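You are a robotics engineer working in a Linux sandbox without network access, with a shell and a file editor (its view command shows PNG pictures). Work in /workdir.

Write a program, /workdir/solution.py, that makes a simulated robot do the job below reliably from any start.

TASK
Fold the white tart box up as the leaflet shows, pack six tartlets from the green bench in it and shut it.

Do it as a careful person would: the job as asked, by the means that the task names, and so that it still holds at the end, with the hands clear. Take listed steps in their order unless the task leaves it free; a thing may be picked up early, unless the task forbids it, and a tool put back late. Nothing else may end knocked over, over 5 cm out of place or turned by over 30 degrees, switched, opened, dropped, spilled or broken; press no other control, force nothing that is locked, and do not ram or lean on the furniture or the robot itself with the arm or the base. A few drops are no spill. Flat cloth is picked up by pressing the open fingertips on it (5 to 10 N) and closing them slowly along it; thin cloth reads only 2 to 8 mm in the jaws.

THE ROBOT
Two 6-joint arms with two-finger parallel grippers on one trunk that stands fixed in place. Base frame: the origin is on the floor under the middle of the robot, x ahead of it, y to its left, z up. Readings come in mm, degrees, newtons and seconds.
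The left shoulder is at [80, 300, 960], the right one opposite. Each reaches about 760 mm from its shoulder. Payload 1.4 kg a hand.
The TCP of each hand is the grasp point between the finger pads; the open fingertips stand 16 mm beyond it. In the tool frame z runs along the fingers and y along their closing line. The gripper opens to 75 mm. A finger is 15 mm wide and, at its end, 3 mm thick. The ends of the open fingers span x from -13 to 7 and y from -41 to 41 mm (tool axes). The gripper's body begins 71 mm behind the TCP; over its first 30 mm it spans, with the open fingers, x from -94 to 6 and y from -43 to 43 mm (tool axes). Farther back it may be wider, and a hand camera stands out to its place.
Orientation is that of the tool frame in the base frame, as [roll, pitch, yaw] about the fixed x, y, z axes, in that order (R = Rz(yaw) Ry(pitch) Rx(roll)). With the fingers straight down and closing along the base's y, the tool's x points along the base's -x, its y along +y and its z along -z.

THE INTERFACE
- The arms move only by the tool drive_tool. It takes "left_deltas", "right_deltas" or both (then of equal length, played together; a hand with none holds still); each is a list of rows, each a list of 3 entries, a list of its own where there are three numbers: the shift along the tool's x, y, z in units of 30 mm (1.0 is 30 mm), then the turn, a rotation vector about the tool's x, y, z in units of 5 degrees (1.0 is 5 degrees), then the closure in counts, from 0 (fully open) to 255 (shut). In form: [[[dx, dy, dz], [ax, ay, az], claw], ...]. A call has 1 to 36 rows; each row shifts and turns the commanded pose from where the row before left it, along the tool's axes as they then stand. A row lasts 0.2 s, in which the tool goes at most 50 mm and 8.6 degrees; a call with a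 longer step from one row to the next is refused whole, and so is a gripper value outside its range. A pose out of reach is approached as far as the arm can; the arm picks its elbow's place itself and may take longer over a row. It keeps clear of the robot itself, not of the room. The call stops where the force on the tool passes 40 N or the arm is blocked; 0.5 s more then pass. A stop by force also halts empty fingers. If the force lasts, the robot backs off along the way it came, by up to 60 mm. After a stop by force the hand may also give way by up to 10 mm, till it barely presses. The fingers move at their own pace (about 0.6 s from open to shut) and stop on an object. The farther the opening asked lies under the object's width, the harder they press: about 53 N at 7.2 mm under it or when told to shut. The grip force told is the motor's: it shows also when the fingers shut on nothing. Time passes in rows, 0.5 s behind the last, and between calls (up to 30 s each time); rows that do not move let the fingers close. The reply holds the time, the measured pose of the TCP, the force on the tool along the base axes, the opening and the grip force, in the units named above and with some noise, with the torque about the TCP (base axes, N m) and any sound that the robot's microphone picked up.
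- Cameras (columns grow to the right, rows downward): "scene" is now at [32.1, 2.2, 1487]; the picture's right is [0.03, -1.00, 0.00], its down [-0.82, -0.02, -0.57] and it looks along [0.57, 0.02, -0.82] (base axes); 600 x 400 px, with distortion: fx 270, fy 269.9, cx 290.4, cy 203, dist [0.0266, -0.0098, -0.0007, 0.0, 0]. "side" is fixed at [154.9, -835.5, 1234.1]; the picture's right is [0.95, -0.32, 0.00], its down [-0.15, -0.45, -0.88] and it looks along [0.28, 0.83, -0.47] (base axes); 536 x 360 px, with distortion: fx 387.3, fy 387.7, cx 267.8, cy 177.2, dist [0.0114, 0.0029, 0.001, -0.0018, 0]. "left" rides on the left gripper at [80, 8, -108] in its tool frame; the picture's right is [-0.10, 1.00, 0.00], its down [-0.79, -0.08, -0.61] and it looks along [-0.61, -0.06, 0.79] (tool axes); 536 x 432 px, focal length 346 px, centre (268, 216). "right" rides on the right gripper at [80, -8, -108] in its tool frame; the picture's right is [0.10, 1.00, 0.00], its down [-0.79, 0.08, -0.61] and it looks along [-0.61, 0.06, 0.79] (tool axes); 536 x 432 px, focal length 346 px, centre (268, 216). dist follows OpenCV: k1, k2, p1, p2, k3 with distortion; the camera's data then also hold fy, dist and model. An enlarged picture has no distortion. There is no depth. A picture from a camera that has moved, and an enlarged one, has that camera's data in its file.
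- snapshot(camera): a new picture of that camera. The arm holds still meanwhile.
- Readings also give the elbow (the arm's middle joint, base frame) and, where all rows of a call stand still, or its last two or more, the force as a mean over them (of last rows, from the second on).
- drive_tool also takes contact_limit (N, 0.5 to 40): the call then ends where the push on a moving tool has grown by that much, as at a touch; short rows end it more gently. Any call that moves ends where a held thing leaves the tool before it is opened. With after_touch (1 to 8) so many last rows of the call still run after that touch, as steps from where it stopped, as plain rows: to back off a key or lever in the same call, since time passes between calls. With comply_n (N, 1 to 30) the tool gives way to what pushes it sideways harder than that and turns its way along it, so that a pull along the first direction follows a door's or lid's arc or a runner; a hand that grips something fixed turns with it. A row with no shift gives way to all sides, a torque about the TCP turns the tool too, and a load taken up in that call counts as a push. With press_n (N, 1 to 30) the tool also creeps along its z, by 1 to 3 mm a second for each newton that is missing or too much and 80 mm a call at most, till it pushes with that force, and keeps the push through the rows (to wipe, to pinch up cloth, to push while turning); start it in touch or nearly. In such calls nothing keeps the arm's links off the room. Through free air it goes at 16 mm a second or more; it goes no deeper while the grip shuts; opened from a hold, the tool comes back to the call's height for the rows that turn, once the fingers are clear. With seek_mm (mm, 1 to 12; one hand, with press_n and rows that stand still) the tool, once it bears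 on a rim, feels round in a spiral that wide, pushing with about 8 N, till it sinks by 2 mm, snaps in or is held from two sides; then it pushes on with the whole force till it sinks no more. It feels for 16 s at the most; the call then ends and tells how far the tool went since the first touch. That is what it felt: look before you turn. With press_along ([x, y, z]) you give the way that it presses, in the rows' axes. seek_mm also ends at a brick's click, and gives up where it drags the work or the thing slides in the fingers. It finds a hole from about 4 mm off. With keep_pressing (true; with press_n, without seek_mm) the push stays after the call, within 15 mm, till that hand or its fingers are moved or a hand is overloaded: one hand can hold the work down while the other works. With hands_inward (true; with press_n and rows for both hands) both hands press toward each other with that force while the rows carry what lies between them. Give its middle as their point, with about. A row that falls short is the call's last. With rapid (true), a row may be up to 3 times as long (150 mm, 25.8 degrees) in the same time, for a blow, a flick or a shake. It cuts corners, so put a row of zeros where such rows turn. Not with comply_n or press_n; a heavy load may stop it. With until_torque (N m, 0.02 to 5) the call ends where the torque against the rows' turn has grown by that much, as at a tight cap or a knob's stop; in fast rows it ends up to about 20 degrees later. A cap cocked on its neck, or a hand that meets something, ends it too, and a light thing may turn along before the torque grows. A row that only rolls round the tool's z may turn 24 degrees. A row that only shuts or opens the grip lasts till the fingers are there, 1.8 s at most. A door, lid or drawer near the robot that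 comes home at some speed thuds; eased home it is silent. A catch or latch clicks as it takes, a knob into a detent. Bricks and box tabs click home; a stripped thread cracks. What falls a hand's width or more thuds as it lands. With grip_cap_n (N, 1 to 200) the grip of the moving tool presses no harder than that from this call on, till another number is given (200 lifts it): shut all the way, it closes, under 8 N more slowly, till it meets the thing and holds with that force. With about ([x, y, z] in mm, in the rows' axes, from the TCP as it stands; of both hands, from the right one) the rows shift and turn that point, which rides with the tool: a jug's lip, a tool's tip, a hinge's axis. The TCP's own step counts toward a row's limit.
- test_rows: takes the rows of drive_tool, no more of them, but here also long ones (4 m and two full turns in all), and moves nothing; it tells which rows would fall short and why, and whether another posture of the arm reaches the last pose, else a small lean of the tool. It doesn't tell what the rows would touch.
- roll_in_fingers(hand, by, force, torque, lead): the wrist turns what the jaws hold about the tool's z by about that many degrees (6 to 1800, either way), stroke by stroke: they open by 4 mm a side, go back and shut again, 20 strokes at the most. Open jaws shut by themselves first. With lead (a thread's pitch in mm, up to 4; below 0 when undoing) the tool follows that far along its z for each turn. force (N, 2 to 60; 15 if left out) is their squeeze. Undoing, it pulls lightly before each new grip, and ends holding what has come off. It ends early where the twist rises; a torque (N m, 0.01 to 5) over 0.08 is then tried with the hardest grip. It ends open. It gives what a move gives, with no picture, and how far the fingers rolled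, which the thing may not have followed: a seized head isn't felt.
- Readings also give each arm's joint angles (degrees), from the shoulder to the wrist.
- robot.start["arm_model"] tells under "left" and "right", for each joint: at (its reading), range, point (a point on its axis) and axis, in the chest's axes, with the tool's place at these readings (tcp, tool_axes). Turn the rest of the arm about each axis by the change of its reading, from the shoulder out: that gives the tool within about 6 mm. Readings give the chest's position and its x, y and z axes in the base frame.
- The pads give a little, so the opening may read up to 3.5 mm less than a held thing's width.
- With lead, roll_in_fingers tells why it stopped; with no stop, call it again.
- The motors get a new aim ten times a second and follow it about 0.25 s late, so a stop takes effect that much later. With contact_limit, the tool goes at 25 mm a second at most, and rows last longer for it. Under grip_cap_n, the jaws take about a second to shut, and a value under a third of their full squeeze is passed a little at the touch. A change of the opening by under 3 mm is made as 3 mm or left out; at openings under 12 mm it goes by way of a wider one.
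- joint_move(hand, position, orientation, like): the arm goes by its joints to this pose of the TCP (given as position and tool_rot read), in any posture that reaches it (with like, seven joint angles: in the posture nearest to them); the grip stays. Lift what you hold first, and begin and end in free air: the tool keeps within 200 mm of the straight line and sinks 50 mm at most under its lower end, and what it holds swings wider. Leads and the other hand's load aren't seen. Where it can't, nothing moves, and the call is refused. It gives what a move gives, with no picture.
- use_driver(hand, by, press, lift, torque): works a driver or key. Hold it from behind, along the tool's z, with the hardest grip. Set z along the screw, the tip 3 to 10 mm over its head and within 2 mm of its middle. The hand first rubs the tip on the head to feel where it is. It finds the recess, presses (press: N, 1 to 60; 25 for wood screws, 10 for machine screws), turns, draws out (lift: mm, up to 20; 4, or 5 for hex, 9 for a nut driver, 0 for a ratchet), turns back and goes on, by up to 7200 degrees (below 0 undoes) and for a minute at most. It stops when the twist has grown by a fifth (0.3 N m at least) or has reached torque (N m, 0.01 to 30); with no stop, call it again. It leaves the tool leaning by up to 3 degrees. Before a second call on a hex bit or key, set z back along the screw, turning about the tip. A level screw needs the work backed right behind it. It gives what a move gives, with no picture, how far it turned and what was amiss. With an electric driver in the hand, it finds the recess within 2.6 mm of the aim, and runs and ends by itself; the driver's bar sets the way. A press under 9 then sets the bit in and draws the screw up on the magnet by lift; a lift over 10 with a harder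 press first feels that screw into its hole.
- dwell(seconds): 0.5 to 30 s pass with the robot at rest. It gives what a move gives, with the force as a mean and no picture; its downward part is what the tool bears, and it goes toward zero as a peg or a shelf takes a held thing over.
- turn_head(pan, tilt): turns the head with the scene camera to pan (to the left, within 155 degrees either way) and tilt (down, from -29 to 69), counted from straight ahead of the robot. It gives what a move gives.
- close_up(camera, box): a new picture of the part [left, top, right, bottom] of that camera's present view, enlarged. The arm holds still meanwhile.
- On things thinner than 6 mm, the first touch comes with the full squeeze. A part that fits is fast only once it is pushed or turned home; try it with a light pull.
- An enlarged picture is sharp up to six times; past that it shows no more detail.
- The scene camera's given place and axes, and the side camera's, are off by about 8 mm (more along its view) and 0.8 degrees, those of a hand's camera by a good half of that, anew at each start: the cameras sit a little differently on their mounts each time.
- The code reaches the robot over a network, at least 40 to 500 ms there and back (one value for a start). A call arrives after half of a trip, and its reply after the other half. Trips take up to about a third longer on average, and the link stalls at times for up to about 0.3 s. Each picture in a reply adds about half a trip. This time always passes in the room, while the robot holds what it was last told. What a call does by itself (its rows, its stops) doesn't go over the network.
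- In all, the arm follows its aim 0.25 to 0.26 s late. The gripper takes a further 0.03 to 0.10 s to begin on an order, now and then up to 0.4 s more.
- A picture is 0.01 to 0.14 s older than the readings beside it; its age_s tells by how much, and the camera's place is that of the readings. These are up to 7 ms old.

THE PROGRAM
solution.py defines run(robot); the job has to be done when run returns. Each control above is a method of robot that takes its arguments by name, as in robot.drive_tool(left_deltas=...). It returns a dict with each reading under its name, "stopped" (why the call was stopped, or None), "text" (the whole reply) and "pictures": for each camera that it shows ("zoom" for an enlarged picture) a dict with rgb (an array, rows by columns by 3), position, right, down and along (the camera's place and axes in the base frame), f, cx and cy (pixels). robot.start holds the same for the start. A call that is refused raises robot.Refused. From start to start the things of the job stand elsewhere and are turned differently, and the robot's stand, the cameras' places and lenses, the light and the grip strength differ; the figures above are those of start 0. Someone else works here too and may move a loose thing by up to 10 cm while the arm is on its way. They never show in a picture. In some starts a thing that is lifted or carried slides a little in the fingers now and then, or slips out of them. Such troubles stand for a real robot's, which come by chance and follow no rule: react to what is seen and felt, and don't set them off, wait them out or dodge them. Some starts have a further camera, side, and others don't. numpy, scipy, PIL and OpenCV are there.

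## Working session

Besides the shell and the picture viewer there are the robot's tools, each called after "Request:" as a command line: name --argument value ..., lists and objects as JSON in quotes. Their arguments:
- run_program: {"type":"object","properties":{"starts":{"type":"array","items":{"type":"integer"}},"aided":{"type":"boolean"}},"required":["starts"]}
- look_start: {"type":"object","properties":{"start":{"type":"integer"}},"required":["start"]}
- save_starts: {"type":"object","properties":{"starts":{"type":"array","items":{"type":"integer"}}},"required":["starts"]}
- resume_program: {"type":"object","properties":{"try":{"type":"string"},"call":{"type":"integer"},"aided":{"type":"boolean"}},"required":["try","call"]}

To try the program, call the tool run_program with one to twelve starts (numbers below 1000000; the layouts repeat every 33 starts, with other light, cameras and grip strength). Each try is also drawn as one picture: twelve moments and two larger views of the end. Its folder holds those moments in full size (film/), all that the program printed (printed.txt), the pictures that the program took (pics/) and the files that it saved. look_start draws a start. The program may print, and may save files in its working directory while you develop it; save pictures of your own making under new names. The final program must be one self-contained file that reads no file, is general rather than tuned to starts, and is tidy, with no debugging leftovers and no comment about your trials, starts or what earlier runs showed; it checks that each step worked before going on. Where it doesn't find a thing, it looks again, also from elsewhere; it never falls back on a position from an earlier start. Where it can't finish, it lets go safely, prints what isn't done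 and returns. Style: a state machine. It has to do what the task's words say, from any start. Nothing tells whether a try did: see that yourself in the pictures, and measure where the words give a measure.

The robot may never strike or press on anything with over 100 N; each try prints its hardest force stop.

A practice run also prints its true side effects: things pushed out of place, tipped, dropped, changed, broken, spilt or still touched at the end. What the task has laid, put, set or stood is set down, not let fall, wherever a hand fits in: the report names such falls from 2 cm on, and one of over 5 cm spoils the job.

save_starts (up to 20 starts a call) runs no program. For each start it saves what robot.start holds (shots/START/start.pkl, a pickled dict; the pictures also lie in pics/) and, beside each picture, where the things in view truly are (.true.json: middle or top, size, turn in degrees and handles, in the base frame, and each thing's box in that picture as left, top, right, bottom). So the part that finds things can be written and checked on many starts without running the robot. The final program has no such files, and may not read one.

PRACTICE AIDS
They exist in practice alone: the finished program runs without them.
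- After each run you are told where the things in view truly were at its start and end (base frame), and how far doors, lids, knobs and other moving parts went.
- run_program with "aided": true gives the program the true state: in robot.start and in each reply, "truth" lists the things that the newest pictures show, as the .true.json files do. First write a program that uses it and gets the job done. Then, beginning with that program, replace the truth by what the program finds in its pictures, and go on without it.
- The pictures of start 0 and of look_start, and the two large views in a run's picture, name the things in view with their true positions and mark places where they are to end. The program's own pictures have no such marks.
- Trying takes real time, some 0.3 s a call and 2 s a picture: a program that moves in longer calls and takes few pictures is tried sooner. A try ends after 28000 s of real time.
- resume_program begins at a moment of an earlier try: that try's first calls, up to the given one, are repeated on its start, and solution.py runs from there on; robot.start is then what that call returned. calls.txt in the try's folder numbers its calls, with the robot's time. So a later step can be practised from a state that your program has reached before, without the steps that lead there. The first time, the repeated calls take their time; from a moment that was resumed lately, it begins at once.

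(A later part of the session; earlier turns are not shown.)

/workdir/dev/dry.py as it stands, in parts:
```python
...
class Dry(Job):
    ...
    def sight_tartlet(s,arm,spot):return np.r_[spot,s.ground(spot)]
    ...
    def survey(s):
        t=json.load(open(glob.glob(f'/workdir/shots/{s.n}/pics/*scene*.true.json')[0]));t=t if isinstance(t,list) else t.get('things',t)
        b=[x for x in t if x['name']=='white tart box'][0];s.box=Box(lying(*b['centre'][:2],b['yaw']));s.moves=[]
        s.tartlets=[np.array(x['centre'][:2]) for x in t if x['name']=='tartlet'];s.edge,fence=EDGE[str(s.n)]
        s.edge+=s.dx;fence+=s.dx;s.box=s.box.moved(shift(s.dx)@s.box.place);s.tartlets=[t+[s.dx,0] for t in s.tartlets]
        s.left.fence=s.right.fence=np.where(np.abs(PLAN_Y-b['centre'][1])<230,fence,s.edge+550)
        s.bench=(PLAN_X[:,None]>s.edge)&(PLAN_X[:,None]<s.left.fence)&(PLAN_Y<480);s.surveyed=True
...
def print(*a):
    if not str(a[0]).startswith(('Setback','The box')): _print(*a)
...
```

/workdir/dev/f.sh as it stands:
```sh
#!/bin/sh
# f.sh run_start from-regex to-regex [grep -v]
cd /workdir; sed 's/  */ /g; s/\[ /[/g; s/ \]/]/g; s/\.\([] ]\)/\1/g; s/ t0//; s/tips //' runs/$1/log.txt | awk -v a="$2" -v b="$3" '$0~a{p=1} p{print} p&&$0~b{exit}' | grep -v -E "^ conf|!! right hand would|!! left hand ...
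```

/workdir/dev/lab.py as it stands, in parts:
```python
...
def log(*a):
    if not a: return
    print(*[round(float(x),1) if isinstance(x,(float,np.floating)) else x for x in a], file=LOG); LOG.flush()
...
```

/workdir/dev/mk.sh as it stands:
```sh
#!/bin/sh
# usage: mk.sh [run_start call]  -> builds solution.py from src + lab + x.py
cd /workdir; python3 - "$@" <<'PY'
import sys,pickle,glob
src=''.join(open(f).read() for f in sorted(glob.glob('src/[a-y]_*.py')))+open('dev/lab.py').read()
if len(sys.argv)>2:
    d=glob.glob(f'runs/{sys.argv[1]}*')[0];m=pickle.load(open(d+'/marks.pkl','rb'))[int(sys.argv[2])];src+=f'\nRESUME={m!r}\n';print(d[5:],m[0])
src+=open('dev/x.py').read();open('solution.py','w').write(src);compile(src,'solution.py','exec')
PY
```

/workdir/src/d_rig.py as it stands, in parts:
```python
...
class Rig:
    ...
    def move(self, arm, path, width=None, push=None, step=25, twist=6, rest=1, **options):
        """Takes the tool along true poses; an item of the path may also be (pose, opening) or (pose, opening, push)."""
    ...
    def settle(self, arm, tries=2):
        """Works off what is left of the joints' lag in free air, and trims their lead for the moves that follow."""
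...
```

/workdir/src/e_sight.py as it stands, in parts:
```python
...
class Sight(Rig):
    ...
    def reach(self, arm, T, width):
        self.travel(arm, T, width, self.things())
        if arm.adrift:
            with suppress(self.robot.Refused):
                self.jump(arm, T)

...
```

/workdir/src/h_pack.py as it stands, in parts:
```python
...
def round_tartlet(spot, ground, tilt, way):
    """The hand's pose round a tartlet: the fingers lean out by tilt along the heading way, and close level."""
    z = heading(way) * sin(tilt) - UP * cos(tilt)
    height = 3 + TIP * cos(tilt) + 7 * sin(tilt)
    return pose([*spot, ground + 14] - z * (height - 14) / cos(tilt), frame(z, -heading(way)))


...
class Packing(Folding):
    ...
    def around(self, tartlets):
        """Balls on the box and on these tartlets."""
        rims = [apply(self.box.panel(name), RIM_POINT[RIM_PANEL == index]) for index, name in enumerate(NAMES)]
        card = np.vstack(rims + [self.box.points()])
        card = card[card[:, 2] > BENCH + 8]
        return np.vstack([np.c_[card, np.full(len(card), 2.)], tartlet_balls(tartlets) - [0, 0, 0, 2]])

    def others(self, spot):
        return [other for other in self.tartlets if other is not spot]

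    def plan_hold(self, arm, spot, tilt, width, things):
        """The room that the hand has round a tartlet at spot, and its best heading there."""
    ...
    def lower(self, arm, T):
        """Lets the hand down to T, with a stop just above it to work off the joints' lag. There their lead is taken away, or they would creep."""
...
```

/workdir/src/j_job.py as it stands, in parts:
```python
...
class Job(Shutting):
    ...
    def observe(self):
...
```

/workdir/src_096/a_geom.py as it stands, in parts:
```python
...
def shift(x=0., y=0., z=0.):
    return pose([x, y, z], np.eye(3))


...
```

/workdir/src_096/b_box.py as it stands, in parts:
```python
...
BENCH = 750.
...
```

```bash
cd /workdir; cat > dev/x.py <<'E'
class X(Lab,Job):
    def main(s):
        s.survey();s.observe()
        y=s.robot.B[1,3];mode='ABCDEF'[int(np.argmin([abs(s.robot.B[0,3]-a)+abs(y-b) for a,b in ((441,-94),(448,-202),(498,-97),(472,-89),(451,-178),(431,-85))]))]
        print('mode',mode)
        arm=s.left
        spot=min(s.tartlets,key=lambda t:np.linalg.norm(t-(400,250)))
        things=s.around(s.others(spot));room,way=s.plan_hold(arm,spot,0,68,things)
        s.reach(arm,shift(z=42)@round_tartlet(spot,BENCH,0,way),68);s.settle(arm)
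        foot=s.sight_tartlet(arm,spot);s.lower(arm,round_tartlet(foot[:2],foot[2],0,way));s.move(arm,arm.aim)
        def go(ws,cap):
            r=s.robot.drive_tool(left_deltas=[[[0,0,0],[0,0,0],255*(1-w/75)] for w in ws],grip_cap_n=cap)
            return f"{r['left_grip_width']}/{r['left_gripper_force']}"+('!' if r['stopped'] else '')
        out=[]
        for i in range(30):
            go([60]*3,200)
            if mode=='A': out.append(go([0]*12,1.7))
            if mode=='B': go([51]*3,200);out.append(go([42.3]*6,200))
            if mode=='C': out.append(go([42.5]*6,200))
            if mode=='D': out.append(go([41.5]*12,1.7))
            if mode=='E': out.append(go([0]*12,1))
            if mode=='F': out.append(go([53,49.5,46]+[42.3]*7,4))
        log(mode,*out);go([60]*3,200);s.move(arm,shift(z=60)@arm.aim,width=60)
E
sh dev/mk.sh; for s in 15 16 17; do echo "== $s"; W=170 dev/f.sh 097_start$s "making room for" "NOTHING" "tart-tcp|sight|load|transfer|conf" | head -24; done
```

```text
== 15
@86 making room for the box t=170/185
prise near side -0.0 (0, 15, -1) 45
 > held r [106 2 -4] [158 1 -5] err [6 4 -2] F [0 2 26] w 51.6 g 10 box[423 -174] y180 ns=-0
 > tilted r [104 1 3] [135 1 34] err [1 3 0] F [8 0 17] w 44.4 g 12 box[423 -174] y180 ns=47
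 look102 0.45 [423 -169] 180 e [-0 1 0] ns=18(19)
prise near side 18.0 (40, 0, -1) 45
 > held r [105 40 -2] [151 39 -4] err [2 1 -1] F [2 3 19] w 45.6 g 11 box[420 -173] y180 ns=19
 > tilted r [106 40 7] [131 39 33] err [-2 1 4] F [6 1 15] w 36.0 g 9 box[421 -173] y180 ns=72
 look119 0.44 [423 -168] 180 e [0 1 -1] ns=34(34)
fold near side 67.9 140 [30 0 15 -1]
 > pinch r [115 1 32] err [-3 -2 2] F [3 -1 -4] w 2.4 g 39 box[429 -171] y179 t1 ns=66
 ~moved [-49 -49] drive_tool ['with_room:1939', 'raise_side:1428']
 > top r [82 -1 22] err [-7 -0 2] F [4 1 4] w 2.4 g 39 box[375 -219] y180 nfe=-4 ns=137 nbe=-4
 look135 0.42 [367 -215] 180 e [-1 1 -1] ns=50(82) nfe=-5(-1) nbe=-2(-1)
fold near side 84.2 145 [23 -40 15 -1]
 > pinch r [105 -40 23] err [1 1 -1] F [6 -2 1] w 2.1 g 50 box[367 -219] y180 ns=84
 > top r [85 -40 15] err [-8 -1 2] F [4 -1 4] w 2.1 g 50 box[374 -219] y179 nfe=-13 ns=142 nbe=-14
 look151 0.41 [365 -215] 180 e [-0 1 0] ns=52(83) nfe=-13(-1) nbe=-2(-1)
fold near side 76.4 145 [23 -40 15 -1]
 > pinch r [118 -36 22] err [1 -0 -2] F [5 -2 1] w 0.0 g 37 box[373 -217] y178 ns=85
SETBACK the jaws did not close on the near side ['with_room:1939', 'raise_side:1426', 'check_pinch:1213'] box[373 -217] y178 ns=85
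 look163 0.41 [373 -212] 178 e [0 1 -0] ns=44(85) nfe=-12(-1)
fold near side 78.0 145 [23 -40 15 -1]
 > pinch r [118 -36 24] err [-1 -1 1] F [5 -1 1] w 0.0 g 39 box[383 -215] y176 ns=85
== 16
@200 making room for the box t=451/451
prise near side -0.3 (40, -15, -1) 50
 > held r [103 40 -1] [155 40 -3] err [3 -0 1] F [-0 -2 27] w 52.5 g 11 box[366 -342] y189 ns=-0
 > tilted r [104 42 3] [132 43 37] err [1 2 -0] F [8 1 17] w 44.2 g 13 box[367 -342] y189 ns=53
 look217 0.44 [380 -343] 189 e [0 -0 0] ns=23(24)
fold near side 81.2 135 [35 40 0 -1]
 > pinch r [112 41 40] err [-3 -0 3] F [5 -4 1] w 2.2 g 53 box[375 -340] y189 t1 ns=78
 ~moved [-7 127] drive_tool ['with_room:1939', 'raise_side:1428']
 ~moved [-14 -1] drive_tool ['with_room:1939', 'raise_side:1429']
 > top r [78 42 30] err [-2 1 5] F [6 -0 3] w 1.9 g 53 box[354 -214] y180 t1 nfe=-0 ns=134 nbe=-1
 ~moved [-14 0] drive_tool ['with_room:1939', 'raise_side:1432']
 look233 0.39 [358 -216] 180 e [0 -1 0] ns=11(80) nfe=-11(-0) nbe=1(-1)
SETBACK no pose of the hand will do for lifting the near side ['prise:1363', 'plan_prise:1357', 'best:531'] box[344 -214] y180 
 look235 0.39 [358 -216] 180 e [0 -1 0] ns=11(80) nfe=-11(-0)
SETBACK no pose of the hand will do for lifting the near side ['prise:1363', 'plan_prise:1357', 'best:531'] box[344 -214] y180 
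 look237 0.39 [358 -216] 180 e [0 -1 -0] ns=11(80) nfe=-11(-0)
SETBACK no pose of the hand will do for lifting the near side ['prise:1363', 'plan_prise:1357', 'best:531'] box[344 -214] y180 
 look239 0.39 [358 -216] 180 e [0 -1 0] ns=11(80) nfe=-12(-0)
SETBACK no pose of the hand will do for lifting the near side ['prise:1363', 'plan_prise:1357', 'best:531'] box[344 -214] y180 
 look241 0.39 [357 -216] 180 e [0 -1 0] ns=11(80) nfe=-12(-0)
SETBACK no pose of the hand will do for lifting the near side ['prise:1363', 'plan_prise:1357', 'best:531'] box[344 -214] y180 
FAILED SystemExit('patience') ['trouble:2277']
== 17
@83 making room for the box t=133/171
prise near side -0.2 (0, 15, -1) 45
 > held r [103 5 -3] [163 5 -6] err [5 5 -2] F [4 5 30] w 60.5 g 12 box[401 -122] y186 ns=0
 > tilted r [98 3 3] [103 3 8] err [-16 3 -15] F [5 1 13] w 6.9 g 0 box[399 -122] y186 ns=0
 look99 0.46 [403 -121] 187 e [-0 0 -1] ns=-1(0)
prise near side -0.7 (40, 0, -1) 45
 > held r [102 43 -3] [161 44 -6] err [2 3 -2] F [3 1 26] w 59.5 g 9 box[397 -122] y186 ns=0
 > tilted r [99 41 2] [103 41 5] err [-17 1 -16] F [7 0 12] w 5.0 g 0 box[396 -122] y186 ns=0
 look116 0.45 [400 -121] 187 e [0 -0 -0] ns=-1(0)
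prise near side -0.8 (40, 0, -1) 45
 > held r [100 44 -2] [158 44 -6] err [0 4 -2] F [4 1 26] w 58.5 g 12 box[394 -122] y186 ns=0
 > tilted r [98 42 2] [101 42 5] err [-19 2 -16] F [4 1 10] w 4.4 g 0 box[393 -122] y186 ns=1
 look133 0.45 [398 -122] 186 e [0 -1 -0] ns=-0(1)
prise near side -0.1 (0, 15, -1) 50
 > held r [102 6 -2] [157 6 -6] err [-0 5 -2] F [3 5 27] w 55.5 g 16 box[392 -122] y186 ns=1
 > tilted r [104 4 3] [126 4 27] err [-9 3 -6] F [5 1 16] w 32.5 g 0 box[396 -121] y186 ns=16
 look150 0.46 [401 -121] 186 e [-0 -1 -0] ns=16(16)
prise near side 16.0 (40, 0, -1) 45
 > held r [102 43 -0] [157 43 -3] err [1 4 0] F [4 3 21] w 54.7 g 12 box[395 -122] y186 ns=16
 > tilted r [105 42 3] [136 42 33] err [-2 3 -1] F [10 0 11] w 44.0 g 11 box[397 -122] y186 ns=60
 look167 0.45 [402 -122] 186 e [-0 -0 -1] ns=26(27)
fold near side 78.0 140 [35 0 15 -1]
 > pinch r [113 3 41] err [-5 -4 4] F [7 -2 1] w 2.6 g 20 box[405 -115] y185 t1 ns=74
 ~moved [-35 -94] drive_tool ['with_room:1939', 'raise_side:1428']
```

Request:
run_program --starts '[0,1,2,6,7,8]' --aided true

```text
start 0: the program ran to its end; ended at 318 s after 153 calls; force stops 0; side effects: none; picture: runs/098_start0/film.png
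truly, at the start (base frame, mm): white tart box middle [441.0, -94.0, 751.0], turned 165.0 degrees; tartlet middle [388.0, 171.0, 760.0], turned -89.0 degrees; white tart box inside top [441.0, -96.0, 753.0], turned 165.0 degrees; tartlet middle [389.0, 295.0, 760.0], turned -41.0 degrees; tartlet middle [580.0, 150.0, 760.0], turned 87.0 degrees; tartlet middle [463.0, 152.0, 760.0], turned -25.0 degrees; tartlet middle [619.0, 256.0, 760.0], turned 123.0 degrees; tartlet middle [482.0, 294.0, 760.0], turned 22.0 degrees; white tart box right side middle [317.0, -60.0, 751.0], turned to 0.0 degrees (shut 90.0, open 0.0); white tart box right back ear middle [290.0, -160.0, 751.0], turned to 0.0 degrees (shut 90.0, open 0.0); white tart box right front ear middle [345.0, 41.0, 751.0], turned to -0.0 degrees (shut 90.0, open 0.0); white tart box back wall middle [414.0, -194.0, 751.0], turned to -0.0 degrees (shut 90.0, open 0.0); white tart box right lid wing middle [273.0, -261.0, 751.0], turned to 0.0 degrees (shut 90.0, open 0.0); white tart box front wall middle [468.0, 6.0, 751.0], turned to -0.0 degrees (shut 90.0, open 0.0); white tart box wall top middle [476.0, 33.0, 751.0], turned to -0.0 degrees (shut 90.0, open 0.0); white tart box inner wall middle [483.0, 59.0, 751.0], turned to -0.0 degrees (shut 90.0, open 0.0)
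truly, at the end (base frame, mm): white tart box middle [441.0, -94.0, 751.0], turned 165.0 degrees; tartlet middle [388.0, 171.0, 760.0], turned -89.0 degrees; white tart box inside top [441.0, -96.0, 753.0], turned 165.0 degrees; tartlet middle [391.0, 295.0, 760.0], turned -40.0 degrees; tartlet middle [580.0, 150.0, 760.0], turned 87.0 degrees; tartlet middle [463.0, 152.0, 760.0], turned -25.0 degrees; tartlet middle [619.0, 256.0, 760.0], turned 123.0 degrees; tartlet middle [482.0, 294.0, 760.0], turned 22.0 degrees; white tart box inner wall middle [483.0, 59.0, 751.0], turned to -0.0 degrees (shut 90.0, open 0.0); white tart box lid flap middle [363.0, -380.0, 751.0], turned to 0.0 degrees (shut 90.0, open 0.0); white tart box right front ear middle [345.0, 41.0, 751.0], turned to -0.0 degrees (shut 90.0, open 0.0); white tart box wall top middle [476.0, 33.0, 751.0], turned to -0.0 degrees (shut 90.0, open 0.0); forked post middle [370.0, -680.0, 793.0], turned -90.0 degrees; white tart box front wall middle [468.0, 6.0, 751.0], turned to -0.0 degrees (shut 90.0, open 0.0); white tart box right lid wing middle [273.0, -261.0, 751.0], turned to 0.0 degrees (shut 90.0, open 0.0); white tart box lid middle [388.0, -289.0, 751.0], turned to -0.0 degrees (shut 90.0, open 0.0)
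truly, parts that move: white tart box right side turns from 90 (shut) to 0 (open) degrees: 0 at the start, 0 to 0 on the way, 0 at the end; white tart box right back ear turns from 90 (shut) to 0 (open) degrees: 0 at the start, 0 to 0 on the way, 0 at the end; white tart box right front ear turns from 90 (shut) to 0 (open) degrees: -0 at the start, -0 to -0 on the way, -0 at the end; white tart box back wall turns from 90 (shut) to 0 (open) degrees: -0 at the start, -0 to -0 on the way, -0 at the end; white tart box right lid wing turns from 90 (shut) to 0 (open) degrees: 0 at the start, 0 to 0 on the way, 0 at the end; white tart box front wall turns from 90 (shut) to 0 (open) degrees: -0 at the start, -0 to -0 on the way, -0 at the end; white tart box wall top turns from 90 (shut) to 0 (open) degrees: -0 at the start, -0 to -0 on the way, -0 at the end; white tart box inner wall turns from 90 (shut) to 0 (open) degrees: -0 at the start, -0 to -0 on the way, -0 at the end
mode A

start 1: the program ran to its end; ended at 266 s after 183 calls; force stops 0; side effects: tartlet broken; picture: runs/098_start1/film.png
truly, at the start (base frame, mm): white tart box middle [448.0, -202.0, 751.0], turned 150.0 degrees; tartlet middle [623.0, 151.0, 760.0], turned 139.0 degrees; white tart box inside top [447.0, -204.0, 753.0], turned 150.0 degrees; tartlet middle [371.0, 73.0, 760.0], turned -89.0 degrees; tartlet middle [561.0, 40.0, 760.0], turned 91.0 degrees; tartlet middle [385.0, 154.0, 760.0], turned -71.0 degrees; tartlet middle [484.0, 44.0, 760.0], turned -24.0 degrees; tartlet middle [474.0, 154.0, 760.0], turned 26.0 degrees; white tart box right side middle [336.0, -138.0, 751.0], turned to 0.0 degrees (shut 90.0, open 0.0); white tart box right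 back ear middle [285.0, -228.0, 751.0], turned to 0.0 degrees (shut 90.0, open 0.0); white tart box right front ear middle [388.0, -47.0, 751.0], turned to -0.0 degrees (shut 90.0, open 0.0); white tart box back wall middle [396.0, -292.0, 751.0], turned to -0.0 degrees (shut 90.0, open 0.0); white tart box right lid wing middle [243.0, -322.0, 751.0], turned to 0.0 degrees (shut 90.0, open 0.0); white tart box front wall middle [499.0, -112.0, 751.0], turned to -0.0 degrees (shut 90.0, open 0.0); white tart box wall top middle [513.0, -88.0, 751.0], turned to -0.0 degrees (shut 90.0, open 0.0); white tart box inner wall middle [526.0, -64.0, 751.0], turned to -0.0 degrees (shut 90.0, open 0.0)
truly, at the end (base frame, mm): white tart box middle [448.0, -202.0, 751.0], turned 150.0 degrees; tartlet middle [623.0, 151.0, 760.0], turned 139.0 degrees; white tart box inside top [447.0, -204.0, 753.0], turned 150.0 degrees; tartlet middle [371.0, 73.0, 760.0], turned -89.0 degrees; tartlet middle [561.0, 40.0, 760.0], turned 91.0 degrees; tartlet middle [385.0, 153.0, 760.0], turned -72.0 degrees; tartlet middle [484.0, 44.0, 760.0], turned -24.0 degrees; tartlet middle [474.0, 154.0, 760.0], turned 26.0 degrees; white tart box right front ear middle [388.0, -47.0, 751.0], turned to -0.0 degrees (shut 90.0, open 0.0); white tart box lid flap middle [301.0, -460.0, 751.0], turned to 0.0 degrees (shut 90.0, open 0.0); white tart box lid middle [348.0, -378.0, 751.0], turned to -0.0 degrees (shut 90.0, open 0.0); white tart box right lid wing middle [243.0, -322.0, 751.0], turned to 0.0 degrees (shut 90.0, open 0.0); white tart box inner wall middle [526.0, -64.0, 751.0], turned to -0.0 degrees (shut 90.0, open 0.0); white tart box wall top middle [513.0, -88.0, 751.0],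 turned to -0.0 degrees (shut 90.0, open 0.0); white tart box left lid wing middle [449.0, -439.0, 751.0], turned to 0.0 degrees (shut 90.0, open 0.0); white tart box front wall middle [499.0, -112.0, 751.0], turned to -0.0 degrees (shut 90.0, open 0.0)
truly, parts that move: white tart box right side turns from 90 (shut) to 0 (open) degrees: 0 at the start, 0 to 0 on the way, 0 at the end; white tart box right back ear turns from 90 (shut) to 0 (open) degrees: 0 at the start, 0 to 0 on the way, 0 at the end; white tart box right front ear turns from 90 (shut) to 0 (open) degrees: -0 at the start, -0 to -0 on the way, -0 at the end; white tart box back wall turns from 90 (shut) to 0 (open) degrees: -0 at the start, -0 to -0 on the way, -0 at the end; white tart box right lid wing turns from 90 (shut) to 0 (open) degrees: 0 at the start, 0 to 0 on the way, 0 at the end; white tart box front wall turns from 90 (shut) to 0 (open) degrees: -0 at the start, -0 to -0 on the way, -0 at the end; white tart box wall top turns from 90 (shut) to 0 (open) degrees: -0 at the start, -0 to -0 on the way, -0 at the end; white tart box inner wall turns from 90 (shut) to 0 (open) degrees: -0 at the start, -0 to -0 on the way, -0 at the end
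mode B

start 2: the program ran to its end; ended at 3 s after 4 calls; force stops 0; side effects: none; picture: runs/098_start2/film.png
truly, at the start (base frame, mm): white tart box middle [498.0, -97.0, 751.0], turned 155.0 degrees; tartlet middle [509.0, 169.0, 760.0], turned 8.0 degrees; white tart box inside top [498.0, -98.0, 753.0], turned 155.0 degrees; tartlet middle [633.0, 124.0, 760.0], turned 95.0 degrees; tartlet middle [434.0, 290.0, 760.0], turned -71.0 degrees; tartlet middle [429.0, 132.0, 760.0], turned -114.0 degrees; tartlet middle [674.0, 217.0, 760.0], turned 90.0 degrees; tartlet middle [524.0, 272.0, 760.0], turned 36.0 degrees; white tart box right side middle [382.0, -43.0, 751.0], turned to 0.0 degrees (shut 90.0, open 0.0); white tart box right back ear middle [338.0, -137.0, 751.0], turned to 0.0 degrees (shut 90.0, open 0.0); white tart box right front ear middle [426.0, 52.0, 751.0], turned to -0.0 degrees (shut 90.0, open 0.0); white tart box right lid wing middle [305.0, -234.0, 751.0], turned to 0.0 degrees (shut 90.0, open 0.0); white tart box back wall middle [455.0, -191.0, 751.0], turned to -0.0 degrees (shut 90.0, open 0.0); white tart box front wall middle [542.0, -3.0, 751.0], turned to -0.0 degrees (shut 90.0, open 0.0); white tart box wall top middle [554.0, 23.0, 751.0], turned to -0.0 degrees (shut 90.0, open 0.0); white tart box lid middle [413.0, -280.0, 751.0], turned to -0.0 degrees (shut 90.0, open 0.0)
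truly, at the end (base frame, mm): white tart box middle [498.0, -97.0, 751.0], turned 155.0 degrees; tartlet middle [509.0, 169.0, 760.0], turned 8.0 degrees; white tart box inside top [498.0, -98.0, 753.0], turned 155.0 degrees; tartlet middle [633.0, 124.0, 760.0], turned 95.0 degrees; tartlet middle [434.0, 290.0, 760.0], turned -71.0 degrees; tartlet middle [429.0, 132.0, 760.0], turned -114.0 degrees; tartlet middle [674.0, 217.0, 760.0], turned 90.0 degrees; tartlet middle [524.0, 272.0, 760.0], turned 36.0 degrees; white tart box right side middle [382.0, -43.0, 751.0], turned to 0.0 degrees (shut 90.0, open 0.0); white tart box right back ear middle [338.0, -137.0, 751.0], turned to 0.0 degrees (shut 90.0, open 0.0); white tart box right front ear middle [426.0, 52.0, 751.0], turned to -0.0 degrees (shut 90.0, open 0.0); white tart box right lid wing middle [305.0, -234.0, 751.0], turned to 0.0 degrees (shut 90.0, open 0.0); white tart box back wall middle [455.0, -191.0, 751.0], turned to -0.0 degrees (shut 90.0, open 0.0); white tart box front wall middle [542.0, -3.0, 751.0], turned to -0.0 degrees (shut 90.0, open 0.0); white tart box wall top middle [554.0, 23.0, 751.0], turned to -0.0 degrees (shut 90.0, open 0.0); white tart box lid middle [413.0, -280.0, 751.0], turned to -0.0 degrees (shut 90.0, open 0.0)
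truly, parts that move: white tart box right side turns from 90 (shut) to 0 (open) degrees: 0 at the start, 0 to 0 on the way, 0 at the end; white tart box right back ear turns from 90 (shut) to 0 (open) degrees: 0 at the start, 0 to 0 on the way, 0 at the end; white tart box right front ear turns from 90 (shut) to 0 (open) degrees: -0 at the start, -0 to -0 on the way, -0 at the end; white tart box right lid wing turns from 90 (shut) to 0 (open) degrees: 0 at the start, 0 to 0 on the way, 0 at the end; white tart box back wall turns from 90 (shut) to 0 (open) degrees: -0 at the start, -0 to -0 on the way, -0 at the end; white tart box front wall turns from 90 (shut) to 0 (open) degrees: -0 at the start, -0 to -0 on the way, -0 at the end; white tart box wall top turns from 90 (shut) to 0 (open) degrees: -0 at the start, -0 to -0 on the way, -0 at the end; white tart box lid turns from 90 (shut) to 0 (open) degrees: -0 at the start, -0 to -0 on the way, -0 at the end

start 6: the program ran to its end; ended at 306 s after 154 calls; force stops 0; side effects: none; picture: runs/098_start6/film.png
truly, at the start (base frame, mm): white tart box middle [472.0, -89.0, 751.0], turned -171.0 degrees; tartlet middle [462.0, 275.0, 760.0], turned 12.0 degrees; white tart box inside top [472.0, -91.0, 753.0], turned -171.0 degrees; tartlet middle [560.0, 267.0, 760.0], turned 112.0 degrees; tartlet middle [615.0, 168.0, 760.0], turned 75.0 degrees; tartlet middle [357.0, 287.0, 760.0], turned -39.0 degrees; tartlet middle [474.0, 149.0, 760.0], turned -3.0 degrees; tartlet middle [373.0, 141.0, 760.0], turned -82.0 degrees; white tart box right front ear middle [328.0, -6.0, 751.0], turned to -0.0 degrees (shut 90.0, open 0.0); white tart box right side middle [345.0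, -110.0, 751.0], turned to 0.0 degrees (shut 90.0, open 0.0); white tart box right back ear middle [362.0, -212.0, 751.0], turned to 0.0 degrees (shut 90.0, open 0.0); white tart box front wall middle [455.0, 13.0, 751.0], turned to -0.0 degrees (shut 90.0, open 0.0); white tart box wall top middle [451.0, 41.0, 751.0], turned to -0.0 degrees (shut 90.0, open 0.0); white tart box inner wall middle [447.0, 68.0, 751.0], turned to -0.0 degrees (shut 90.0, open 0.0); white tart box back wall middle [489.0, -192.0, 751.0], turned to -0.0 degrees (shut 90.0, open 0.0); white tart box right lid wing middle [388.0, -311.0, 751.0], turned to 0.0 degrees (shut 90.0, open 0.0)
truly, at the end (base frame, mm): white tart box middle [472.0, -89.0, 751.0], turned -171.0 degrees; tartlet middle [462.0, 277.0, 760.0], turned 9.0 degrees; white tart box inside top [472.0, -91.0, 753.0], turned -171.0 degrees; tartlet middle [560.0, 267.0, 760.0], turned 112.0 degrees; tartlet middle [615.0, 168.0, 760.0], turned 75.0 degrees; tartlet middle [357.0, 287.0, 760.0], turned -39.0 degrees; tartlet middle [474.0, 149.0, 760.0], turned -3.0 degrees; tartlet middle [373.0, 141.0, 760.0], turned -82.0 degrees; white tart box inner wall middle [447.0, 68.0, 751.0], turned to -0.0 degrees (shut 90.0, open 0.0); white tart box wall top middle [451.0, 41.0, 751.0], turned to -0.0 degrees (shut 90.0, open 0.0); white tart box front wall middle [455.0, 13.0, 751.0], turned to -0.0 degrees (shut 90.0, open 0.0); forked post middle [370.0, -680.0, 793.0], turned -90.0 degrees; white tart box left front ear middle [582.0, 35.0, 751.0], turned to -0.0 degrees (shut 90.0, open 0.0); white tart box right lid wing middle [388.0, -311.0, 751.0], turned to 0.0 degrees (shut 90.0, open 0.0); white tart box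 right front ear middle [328.0, -6.0, 751.0], turned to -0.0 degrees (shut 90.0, open 0.0); forked post middle [370.0, -750.0, 793.0], turned -90.0 degrees
truly, parts that move: white tart box right front ear turns from 90 (shut) to 0 (open) degrees: -0 at the start, -0 to -0 on the way, -0 at the end; white tart box right side turns from 90 (shut) to 0 (open) degrees: 0 at the start, 0 to 0 on the way, 0 at the end; white tart box right back ear turns from 90 (shut) to 0 (open) degrees: 0 at the start, 0 to 0 on the way, 0 at the end; white tart box front wall turns from 90 (shut) to 0 (open) degrees: -0 at the start, -0 to -0 on the way, -0 at the end; white tart box wall top turns from 90 (shut) to 0 (open) degrees: -0 at the start, -0 to -0 on the way, -0 at the end; white tart box inner wall turns from 90 (shut) to 0 (open) degrees: -0 at the start, -0 to -0 on the way, -0 at the end; white tart box back wall turns from 90 (shut) to 0 (open) degrees: -0 at the start, -0 to -0 on the way, -0 at the end; white tart box right lid wing turns from 90 (shut) to 0 (open) degrees: 0 at the start, 0 to 0 on the way, 0 at the end
mode D

start 7: the program ran to its end; ended at 326 s after 153 calls; force stops 0; side effects: none; picture: runs/098_start7/film.png
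truly, at the start (base frame, mm): white tart box middle [451.0, -178.0, 751.0], turned 173.0 degrees; tartlet middle [392.0, 79.0, 760.0], turned -86.0 degrees; white tart box inside top [451.0, -179.0, 753.0], turned 173.0 degrees; tartlet middle [586.0, 162.0, 760.0], turned 109.0 degrees; tartlet middle [479.0, 58.0, 760.0], turned -22.0 degrees; tartlet middle [635.0, 66.0, 760.0], turned 97.0 degrees; tartlet middle [481.0, 143.0, 760.0], turned 34.0 degrees; tartlet middle [392.0, 176.0, 760.0], turned -58.0 degrees; white tart box right front ear middle [337.0, -57.0, 751.0], turned to -0.0 degrees (shut 90.0, open 0.0); white tart box right side middle [324.0, -161.0, 751.0], turned to 0.0 degrees (shut 90.0, open 0.0); white tart box front wall middle [464.0, -75.0, 751.0], turned to -0.0 degrees (shut 90.0, open 0.0); white tart box wall top middle [468.0, -47.0, 751.0], turned to -0.0 degrees (shut 90.0, open 0.0); white tart box right back ear middle [311.0, -264.0, 751.0], turned to 0.0 degrees (shut 90.0, open 0.0); white tart box inner wall middle [472.0, -20.0, 751.0], turned to -0.0 degrees (shut 90.0, open 0.0); white tart box back wall middle [438.0, -280.0, 751.0], turned to -0.0 degrees (shut 90.0, open 0.0); white tart box right lid wing middle [308.0, -366.0, 751.0], turned to 0.0 degrees (shut 90.0, open 0.0)
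truly, at the end (base frame, mm): white tart box middle [451.0, -178.0, 751.0], turned 173.0 degrees; tartlet middle [392.0, 79.0, 760.0], turned -86.0 degrees; white tart box inside top [451.0, -179.0, 753.0], turned 173.0 degrees; tartlet middle [586.0, 162.0, 760.0], turned 109.0 degrees; tartlet middle [479.0, 58.0, 760.0], turned -22.0 degrees; tartlet middle [635.0, 66.0, 760.0], turned 97.0 degrees; tartlet middle [481.0, 143.0, 760.0], turned 34.0 degrees; tartlet middle [394.0, 175.0, 760.0], turned -60.0 degrees; white tart box inner wall middle [472.0, -20.0, 751.0], turned to -0.0 degrees (shut 90.0, open 0.0); white tart box wall top middle [468.0, -47.0, 751.0], turned to -0.0 degrees (shut 90.0, open 0.0); white tart box right lid wing middle [308.0, -366.0, 751.0], turned to 0.0 degrees (shut 90.0, open 0.0); white tart box right front ear middle [337.0, -57.0, 751.0], turned to -0.0 degrees (shut 90.0, open 0.0); white tart box lid flap middle [413.0, -471.0, 751.0], turned to 0.0 degrees (shut 90.0, open 0.0); white tart box front wall middle [464.0, -75.0, 751.0], turned to -0.0 degrees (shut 90.0, open 0.0); white tart box lid middle [425.0, -378.0, 751.0], turned to 0.0 degrees (shut 90.0, open 0.0); white tart box right back ear middle [311.0, -264.0, 751.0], turned to 0.0 degrees (shut 90.0, open 0.0)
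truly, parts that move: white tart box right front ear turns from 90 (shut) to 0 (open) degrees: -0 at the start, -0 to -0 on the way, -0 at the end; white tart box right side turns from 90 (shut) to 0 (open) degrees: 0 at the start, 0 to 0 on the way, 0 at the end; white tart box front wall turns from 90 (shut) to 0 (open) degrees: -0 at the start, -0 to -0 on the way, -0 at the end; white tart box wall top turns from 90 (shut) to 0 (open) degrees: -0 at the start, -0 to -0 on the way, -0 at the end; white tart box right back ear turns from 90 (shut) to 0 (open) degrees: 0 at the start, 0 to 0 on the way, 0 at the end; white tart box inner wall turns from 90 (shut) to 0 (open) degrees: -0 at the start, -0 to -0 on the way, -0 at the end; white tart box back wall turns from 90 (shut) to 0 (open) degrees: -0 at the start, -0 to -0 on the way, -0 at the end; white tart box right lid wing turns from 90 (shut) to 0 (open) degrees: 0 at the start, 0 to 0 on the way, 0 at the end
mode E

start 8: the program ran to its end; ended at 333 s after 152 calls; force stops 0; side effects: none; picture: runs/098_start8/film.png
truly, at the start (base frame, mm): white tart box middle [431.0, -85.0, 751.0], turned -175.0 degrees; tartlet middle [410.0, 164.0, 760.0], turned -93.0 degrees; white tart box inside top [432.0, -87.0, 753.0], turned -175.0 degrees; tartlet middle [369.0, 243.0, 760.0], turned -29.0 degrees; tartlet middle [496.0, 162.0, 760.0], turned -4.0 degrees; tartlet middle [609.0, 134.0, 760.0], turned 52.0 degrees; tartlet middle [622.0, 251.0, 760.0], turned 101.0 degrees; tartlet middle [453.0, 249.0, 760.0], turned 42.0 degrees; white tart box right side middle [303.0, -96.0, 751.0], turned to 0.0 degrees (shut 90.0, open 0.0); white tart box right back ear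 middle [312.0, -199.0, 751.0], turned to 0.0 degrees (shut 90.0, open 0.0); white tart box right front ear middle [294.0, 8.0, 751.0], turned to -0.0 degrees (shut 90.0, open 0.0); white tart box front wall middle [422.0, 18.0, 751.0], turned to -0.0 degrees (shut 90.0, open 0.0); white tart box back wall middle [441.0, -188.0, 751.0], turned to -0.0 degrees (shut 90.0, open 0.0); white tart box wall top middle [420.0, 46.0, 751.0], turned to -0.0 degrees (shut 90.0, open 0.0); white tart box inner wall middle [417.0, 73.0, 751.0], turned to -0.0 degrees (shut 90.0, open 0.0); white tart box right lid wing middle [332.0, -300.0, 751.0], turned to 0.0 degrees (shut 90.0, open 0.0)
truly, at the end (base frame, mm): white tart box middle [431.0, -85.0, 751.0], turned -175.0 degrees; tartlet middle [410.0, 164.0, 760.0], turned -93.0 degrees; white tart box inside top [432.0, -87.0, 753.0], turned -175.0 degrees; tartlet middle [371.0, 240.0, 760.0], turned -27.0 degrees; tartlet middle [496.0, 162.0, 760.0], turned -4.0 degrees; tartlet middle [609.0, 134.0, 760.0], turned 52.0 degrees; tartlet middle [622.0, 251.0, 760.0], turned 101.0 degrees; tartlet middle [453.0, 249.0, 760.0], turned 42.0 degrees; white tart box inner wall middle [417.0, 73.0, 751.0], turned to -0.0 degrees (shut 90.0, open 0.0); white tart box wall top middle [420.0, 46.0, 751.0], turned to -0.0 degrees (shut 90.0, open 0.0); white tart box front wall middle [422.0, 18.0, 751.0], turned to -0.0 degrees (shut 90.0, open 0.0); white tart box right front ear middle [294.0, 8.0, 751.0], turned to -0.0 degrees (shut 90.0, open 0.0); forked post middle [370.0, -680.0, 793.0], turned -90.0 degrees; white tart box right lid wing middle [332.0, -300.0, 751.0], turned to 0.0 degrees (shut 90.0, open 0.0); white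 tart box left front ear middle [550.0, 31.0, 751.0], turned to -0.0 degrees (shut 90.0, open 0.0); white tart box lid flap middle [457.0, -380.0, 751.0], turned to 0.0 degrees (shut 90.0, open 0.0)
truly, parts that move: white tart box right side turns from 90 (shut) to 0 (open) degrees: 0 at the start, 0 to 0 on the way, 0 at the end; white tart box right back ear turns from 90 (shut) to 0 (open) degrees: 0 at the start, 0 to 0 on the way, 0 at the end; white tart box right front ear turns from 90 (shut) to 0 (open) degrees: -0 at the start, -0 to -0 on the way, -0 at the end; white tart box front wall turns from 90 (shut) to 0 (open) degrees: -0 at the start, -0 to -0 on the way, -0 at the end; white tart box back wall turns from 90 (shut) to 0 (open) degrees: -0 at the start, -0 to -0 on the way, -0 at the end; white tart box wall top turns from 90 (shut) to 0 (open) degrees: -0 at the start, -0 to -0 on the way, -0 at the end; white tart box inner wall turns from 90 (shut) to 0 (open) degrees: -0 at the start, -0 to -0 on the way, -0 at the end; white tart box right lid wing turns from 90 (shut) to 0 (open) degrees: 0 at the start, 0 to 0 on the way, 0 at the end
mode F
```

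```bash
cd /workdir; ls; ls src dev; wc -l src/*.py; cat dev/x.py; for n in 0 1 2 6 7 8; do echo == $n; tail -n 3 runs/098_start$n/log.txt | cut -c1-900; done
```

```text
__pycache__
dev
m.png
m2.png
pics
runs
shots
solution.py
src
src_090
src_095
src_096
src_hold
src_old
start0
dev:
ba.py
boxm.py
cal.py
cal2.py
dry.py
e1.py
e2.py
e3.py
e4.py
e5.py
e6.py
edges.json
exp_base.py
f.sh
feas.py
feas2.py
final.py
fitflat.py
fits.pkl
gapfit.py
gapfit2.py
handeye.py
handpic.py
kin.py
lab.py
last.sh
lib.py
mk.sh
mkr.py
mont.py
off.py
rect.npy
rect.py
relook.py
t.py
t2.py
tips.py
tips2.py
vis.py
x.py
x0.py

src:
a_geom.py
b_box.py
c_eyes.py
d_rig.py
e_sight.py
f_hands.py
g_fold.py
h_pack.py
i_shut.py
j_job.py
z_run.py
   167 src/a_geom.py
   106 src/b_box.py
   205 src/c_eyes.py
   326 src/d_rig.py
   351 src/e_sight.py
   155 src/f_hands.py
   423 src/g_fold.py
   234 src/h_pack.py
   164 src/i_shut.py
    91 src/j_job.py
     2 src/z_run.py
  2224 total
class X(Lab,Job):
    def main(s):
        s.survey();s.observe()
        y=s.robot.B[1,3];mode='ABCDEF'[int(np.argmin([abs(s.robot.B[0,3]-a)+abs(y-b) for a,b in ((441,-94),(448,-202),(498,-97),(472,-89),(451,-178),(431,-85))]))]
        print('mode',mode)
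        arm=s.left
        spot=min(s.tartlets,key=lambda t:np.linalg.norm(t-(400,250)))
        things=s.around(s.others(spot));room,way=s.plan_hold(arm,spot,0,68,things)
        s.reach(arm,shift(z=42)@round_tartlet(spot,BENCH,0,way),68);s.settle(arm)
        foot=s.sight_tartlet(arm,spot);s.lower(arm,round_tartlet(foot[:2],foot[2],0,way));s.move(arm,arm.aim)
        def go(ws,cap):
            r=s.robot.drive_tool(left_deltas=[[[0,0,0],[0,0,0],255*(1-w/75)] for w in ws],grip_cap_n=cap)
            return f"{r['left_grip_width']}/{r['left_gripper_force']}"+('!' if r['stopped'] else '')
        out=[]
        for i in range(30):
            go([60]*3,200)
            if mode=='A': out.append(go([0]*12,1.7))
            if mode=='B': go([51]*3,200);out.append(go([42.3]*6,200))
            if mode=='C': out.append(go([42.5]*6,200))
            if mode=='D': out.append(go([41.5]*12,1.7))
            if mode=='E': out.append(go([0]*12,1))
            if mode=='F': out.append(go([53,49.5,46]+[42.3]*7,4))
        log(mode,*out);go([60]*3,200);s.move(arm,shift(z=60)@arm.aim,width=60)
== 0
blank [440. -96.] 162.0 [ 2.8 -2.4 -6.6  0.3 -0.   2.1] 45.6
 look80 0.46 [ 444. -101.] 164 e [0. 0. 0.] 
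A 42.2/2.9 43.7/2.1 42.5/2.7 41.4/4.1 44.0/2.2 43.7/2.6 41.4/3.3 44.0/1.7 43.7/2.2 42.5/2.8 41.8/3.4 43.3/3.0 44.0/1.8 44.4/2.3 40.7/4.6 43.3/2.8 43.7/1.9 43.3/2.3 44.0/2.9 43.7/2.4 44.0/2.0 43.7/2.2 41.8/3.6 43.7/2.5 42.2/3.8 43.7/2.0 43.3/2.6 43.7/2.1 43.3/2.3 44.0/2.1
== 1
  !! stopped in row 2 (left hand): the held thing left the tool; the commanded pose is now the measured one
  !! stopped in row 2 (left hand): the held thing left the tool; the commanded pose is now the measured one
B 43.6/1.5! 35.2/13.4! 41.2/1.1! 40.8/1.6! 42.0/1.0! 42.2/1.0! 41.0/1.8! 42.0/1.2! 40.8/1.6! 42.0/0.4! 41.2/1.6! 40.8/2.1! 40.6/1.8! 41.0/1.4! 42.2/1.7! 41.2/1.4! 41.0/1.5! 42.0/1.3! 41.2/1.4! 40.8/1.7! 41.0/1.0! 42.0/0.6! 41.4/1.4! 41.2/1.5! 41.0/1.9! 41.2/0.7! 40.8/1.2! 41.2/1.9! 40.8/1.7! 41.2/1.3!
== 2
blank [448. -72.] 165.0 [ 38.7 -24.3  -8.3  -2.3   1.1  -7.9] 15.7
FAILED Setback('the flat box is not to be seen') ['survey:2169', 'find_blank:984']
== 6
 look80 0.47 [461. -92.] 188 e [ 0. -0.  0.] 
  !! stopped in row 9 (left hand): the held thing left the tool; the commanded pose is now the measured one
D 41.4/3.5! 43.1/2.7 43.4/2.4 43.1/2.9 43.4/2.3 42.3/3.4 43.7/2.8 43.1/3.0 43.7/1.9 44.0/1.8 43.4/2.2 42.0/2.8 43.7/2.2 43.1/2.2 43.4/2.6 43.1/2.5 43.4/2.2 44.0/1.7 43.4/2.1 43.7/2.2 43.4/2.6 43.7/2.2 43.4/2.1 42.0/3.1 43.4/1.9 43.4/2.3 43.7/2.3 43.1/1.9 43.7/2.1 43.1/2.3
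== 7
blank [ 456. -164.] 174.0 [ 1.2 -3.3 -0.7  0.3 -0.3 -0.6] 42.6
 look80 0.45 [ 455. -177.] 173 e [-0. -0.  0.] 
E 44.2/1.6 42.4/2.7 45.6/0.8 43.1/2.0 42.8/2.3 42.1/2.5 39.5/5.6 44.0/1.7 43.3/2.1 43.4/1.9 43.5/1.8 40.2/4.7 43.5/2.1 45.1/1.3 43.3/2.6 42.6/2.1 43.5/2.2 42.1/2.0 43.5/2.1 41.9/2.6 43.3/1.7 44.2/1.5 43.7/2.0 43.7/1.4 42.6/2.1 43.5/2.1 43.5/2.0 42.1/2.6 42.6/2.9 45.8/0.6
== 8
  !! stopped in row 6 (left hand): the held thing left the tool; the commanded pose is now the measured one
  !! stopped in row 7 (left hand): the held thing left the tool; the commanded pose is now the measured one
F 41.5/3.1! 41.7/2.7! 40.0/4.3! 41.5/2.4! 40.0/4.6! 42.2/2.6! 42.2/2.6! 41.5/3.1! 41.7/2.5! 41.0/2.8! 41.3/2.9! 41.5/3.0! 40.0/4.2! 42.3/2.5! 41.5/3.6! 40.0/3.8! 41.3/3.3! 42.3/2.7! 41.5/3.4! 42.3/2.3! 41.5/3.2! 40.0/4.9! 41.3/3.1! 42.3/2.5! 41.5/3.2! 41.7/3.1! 40.0/4.1! 41.5/2.8! 41.5/3.6! 41.7/2.7!
```

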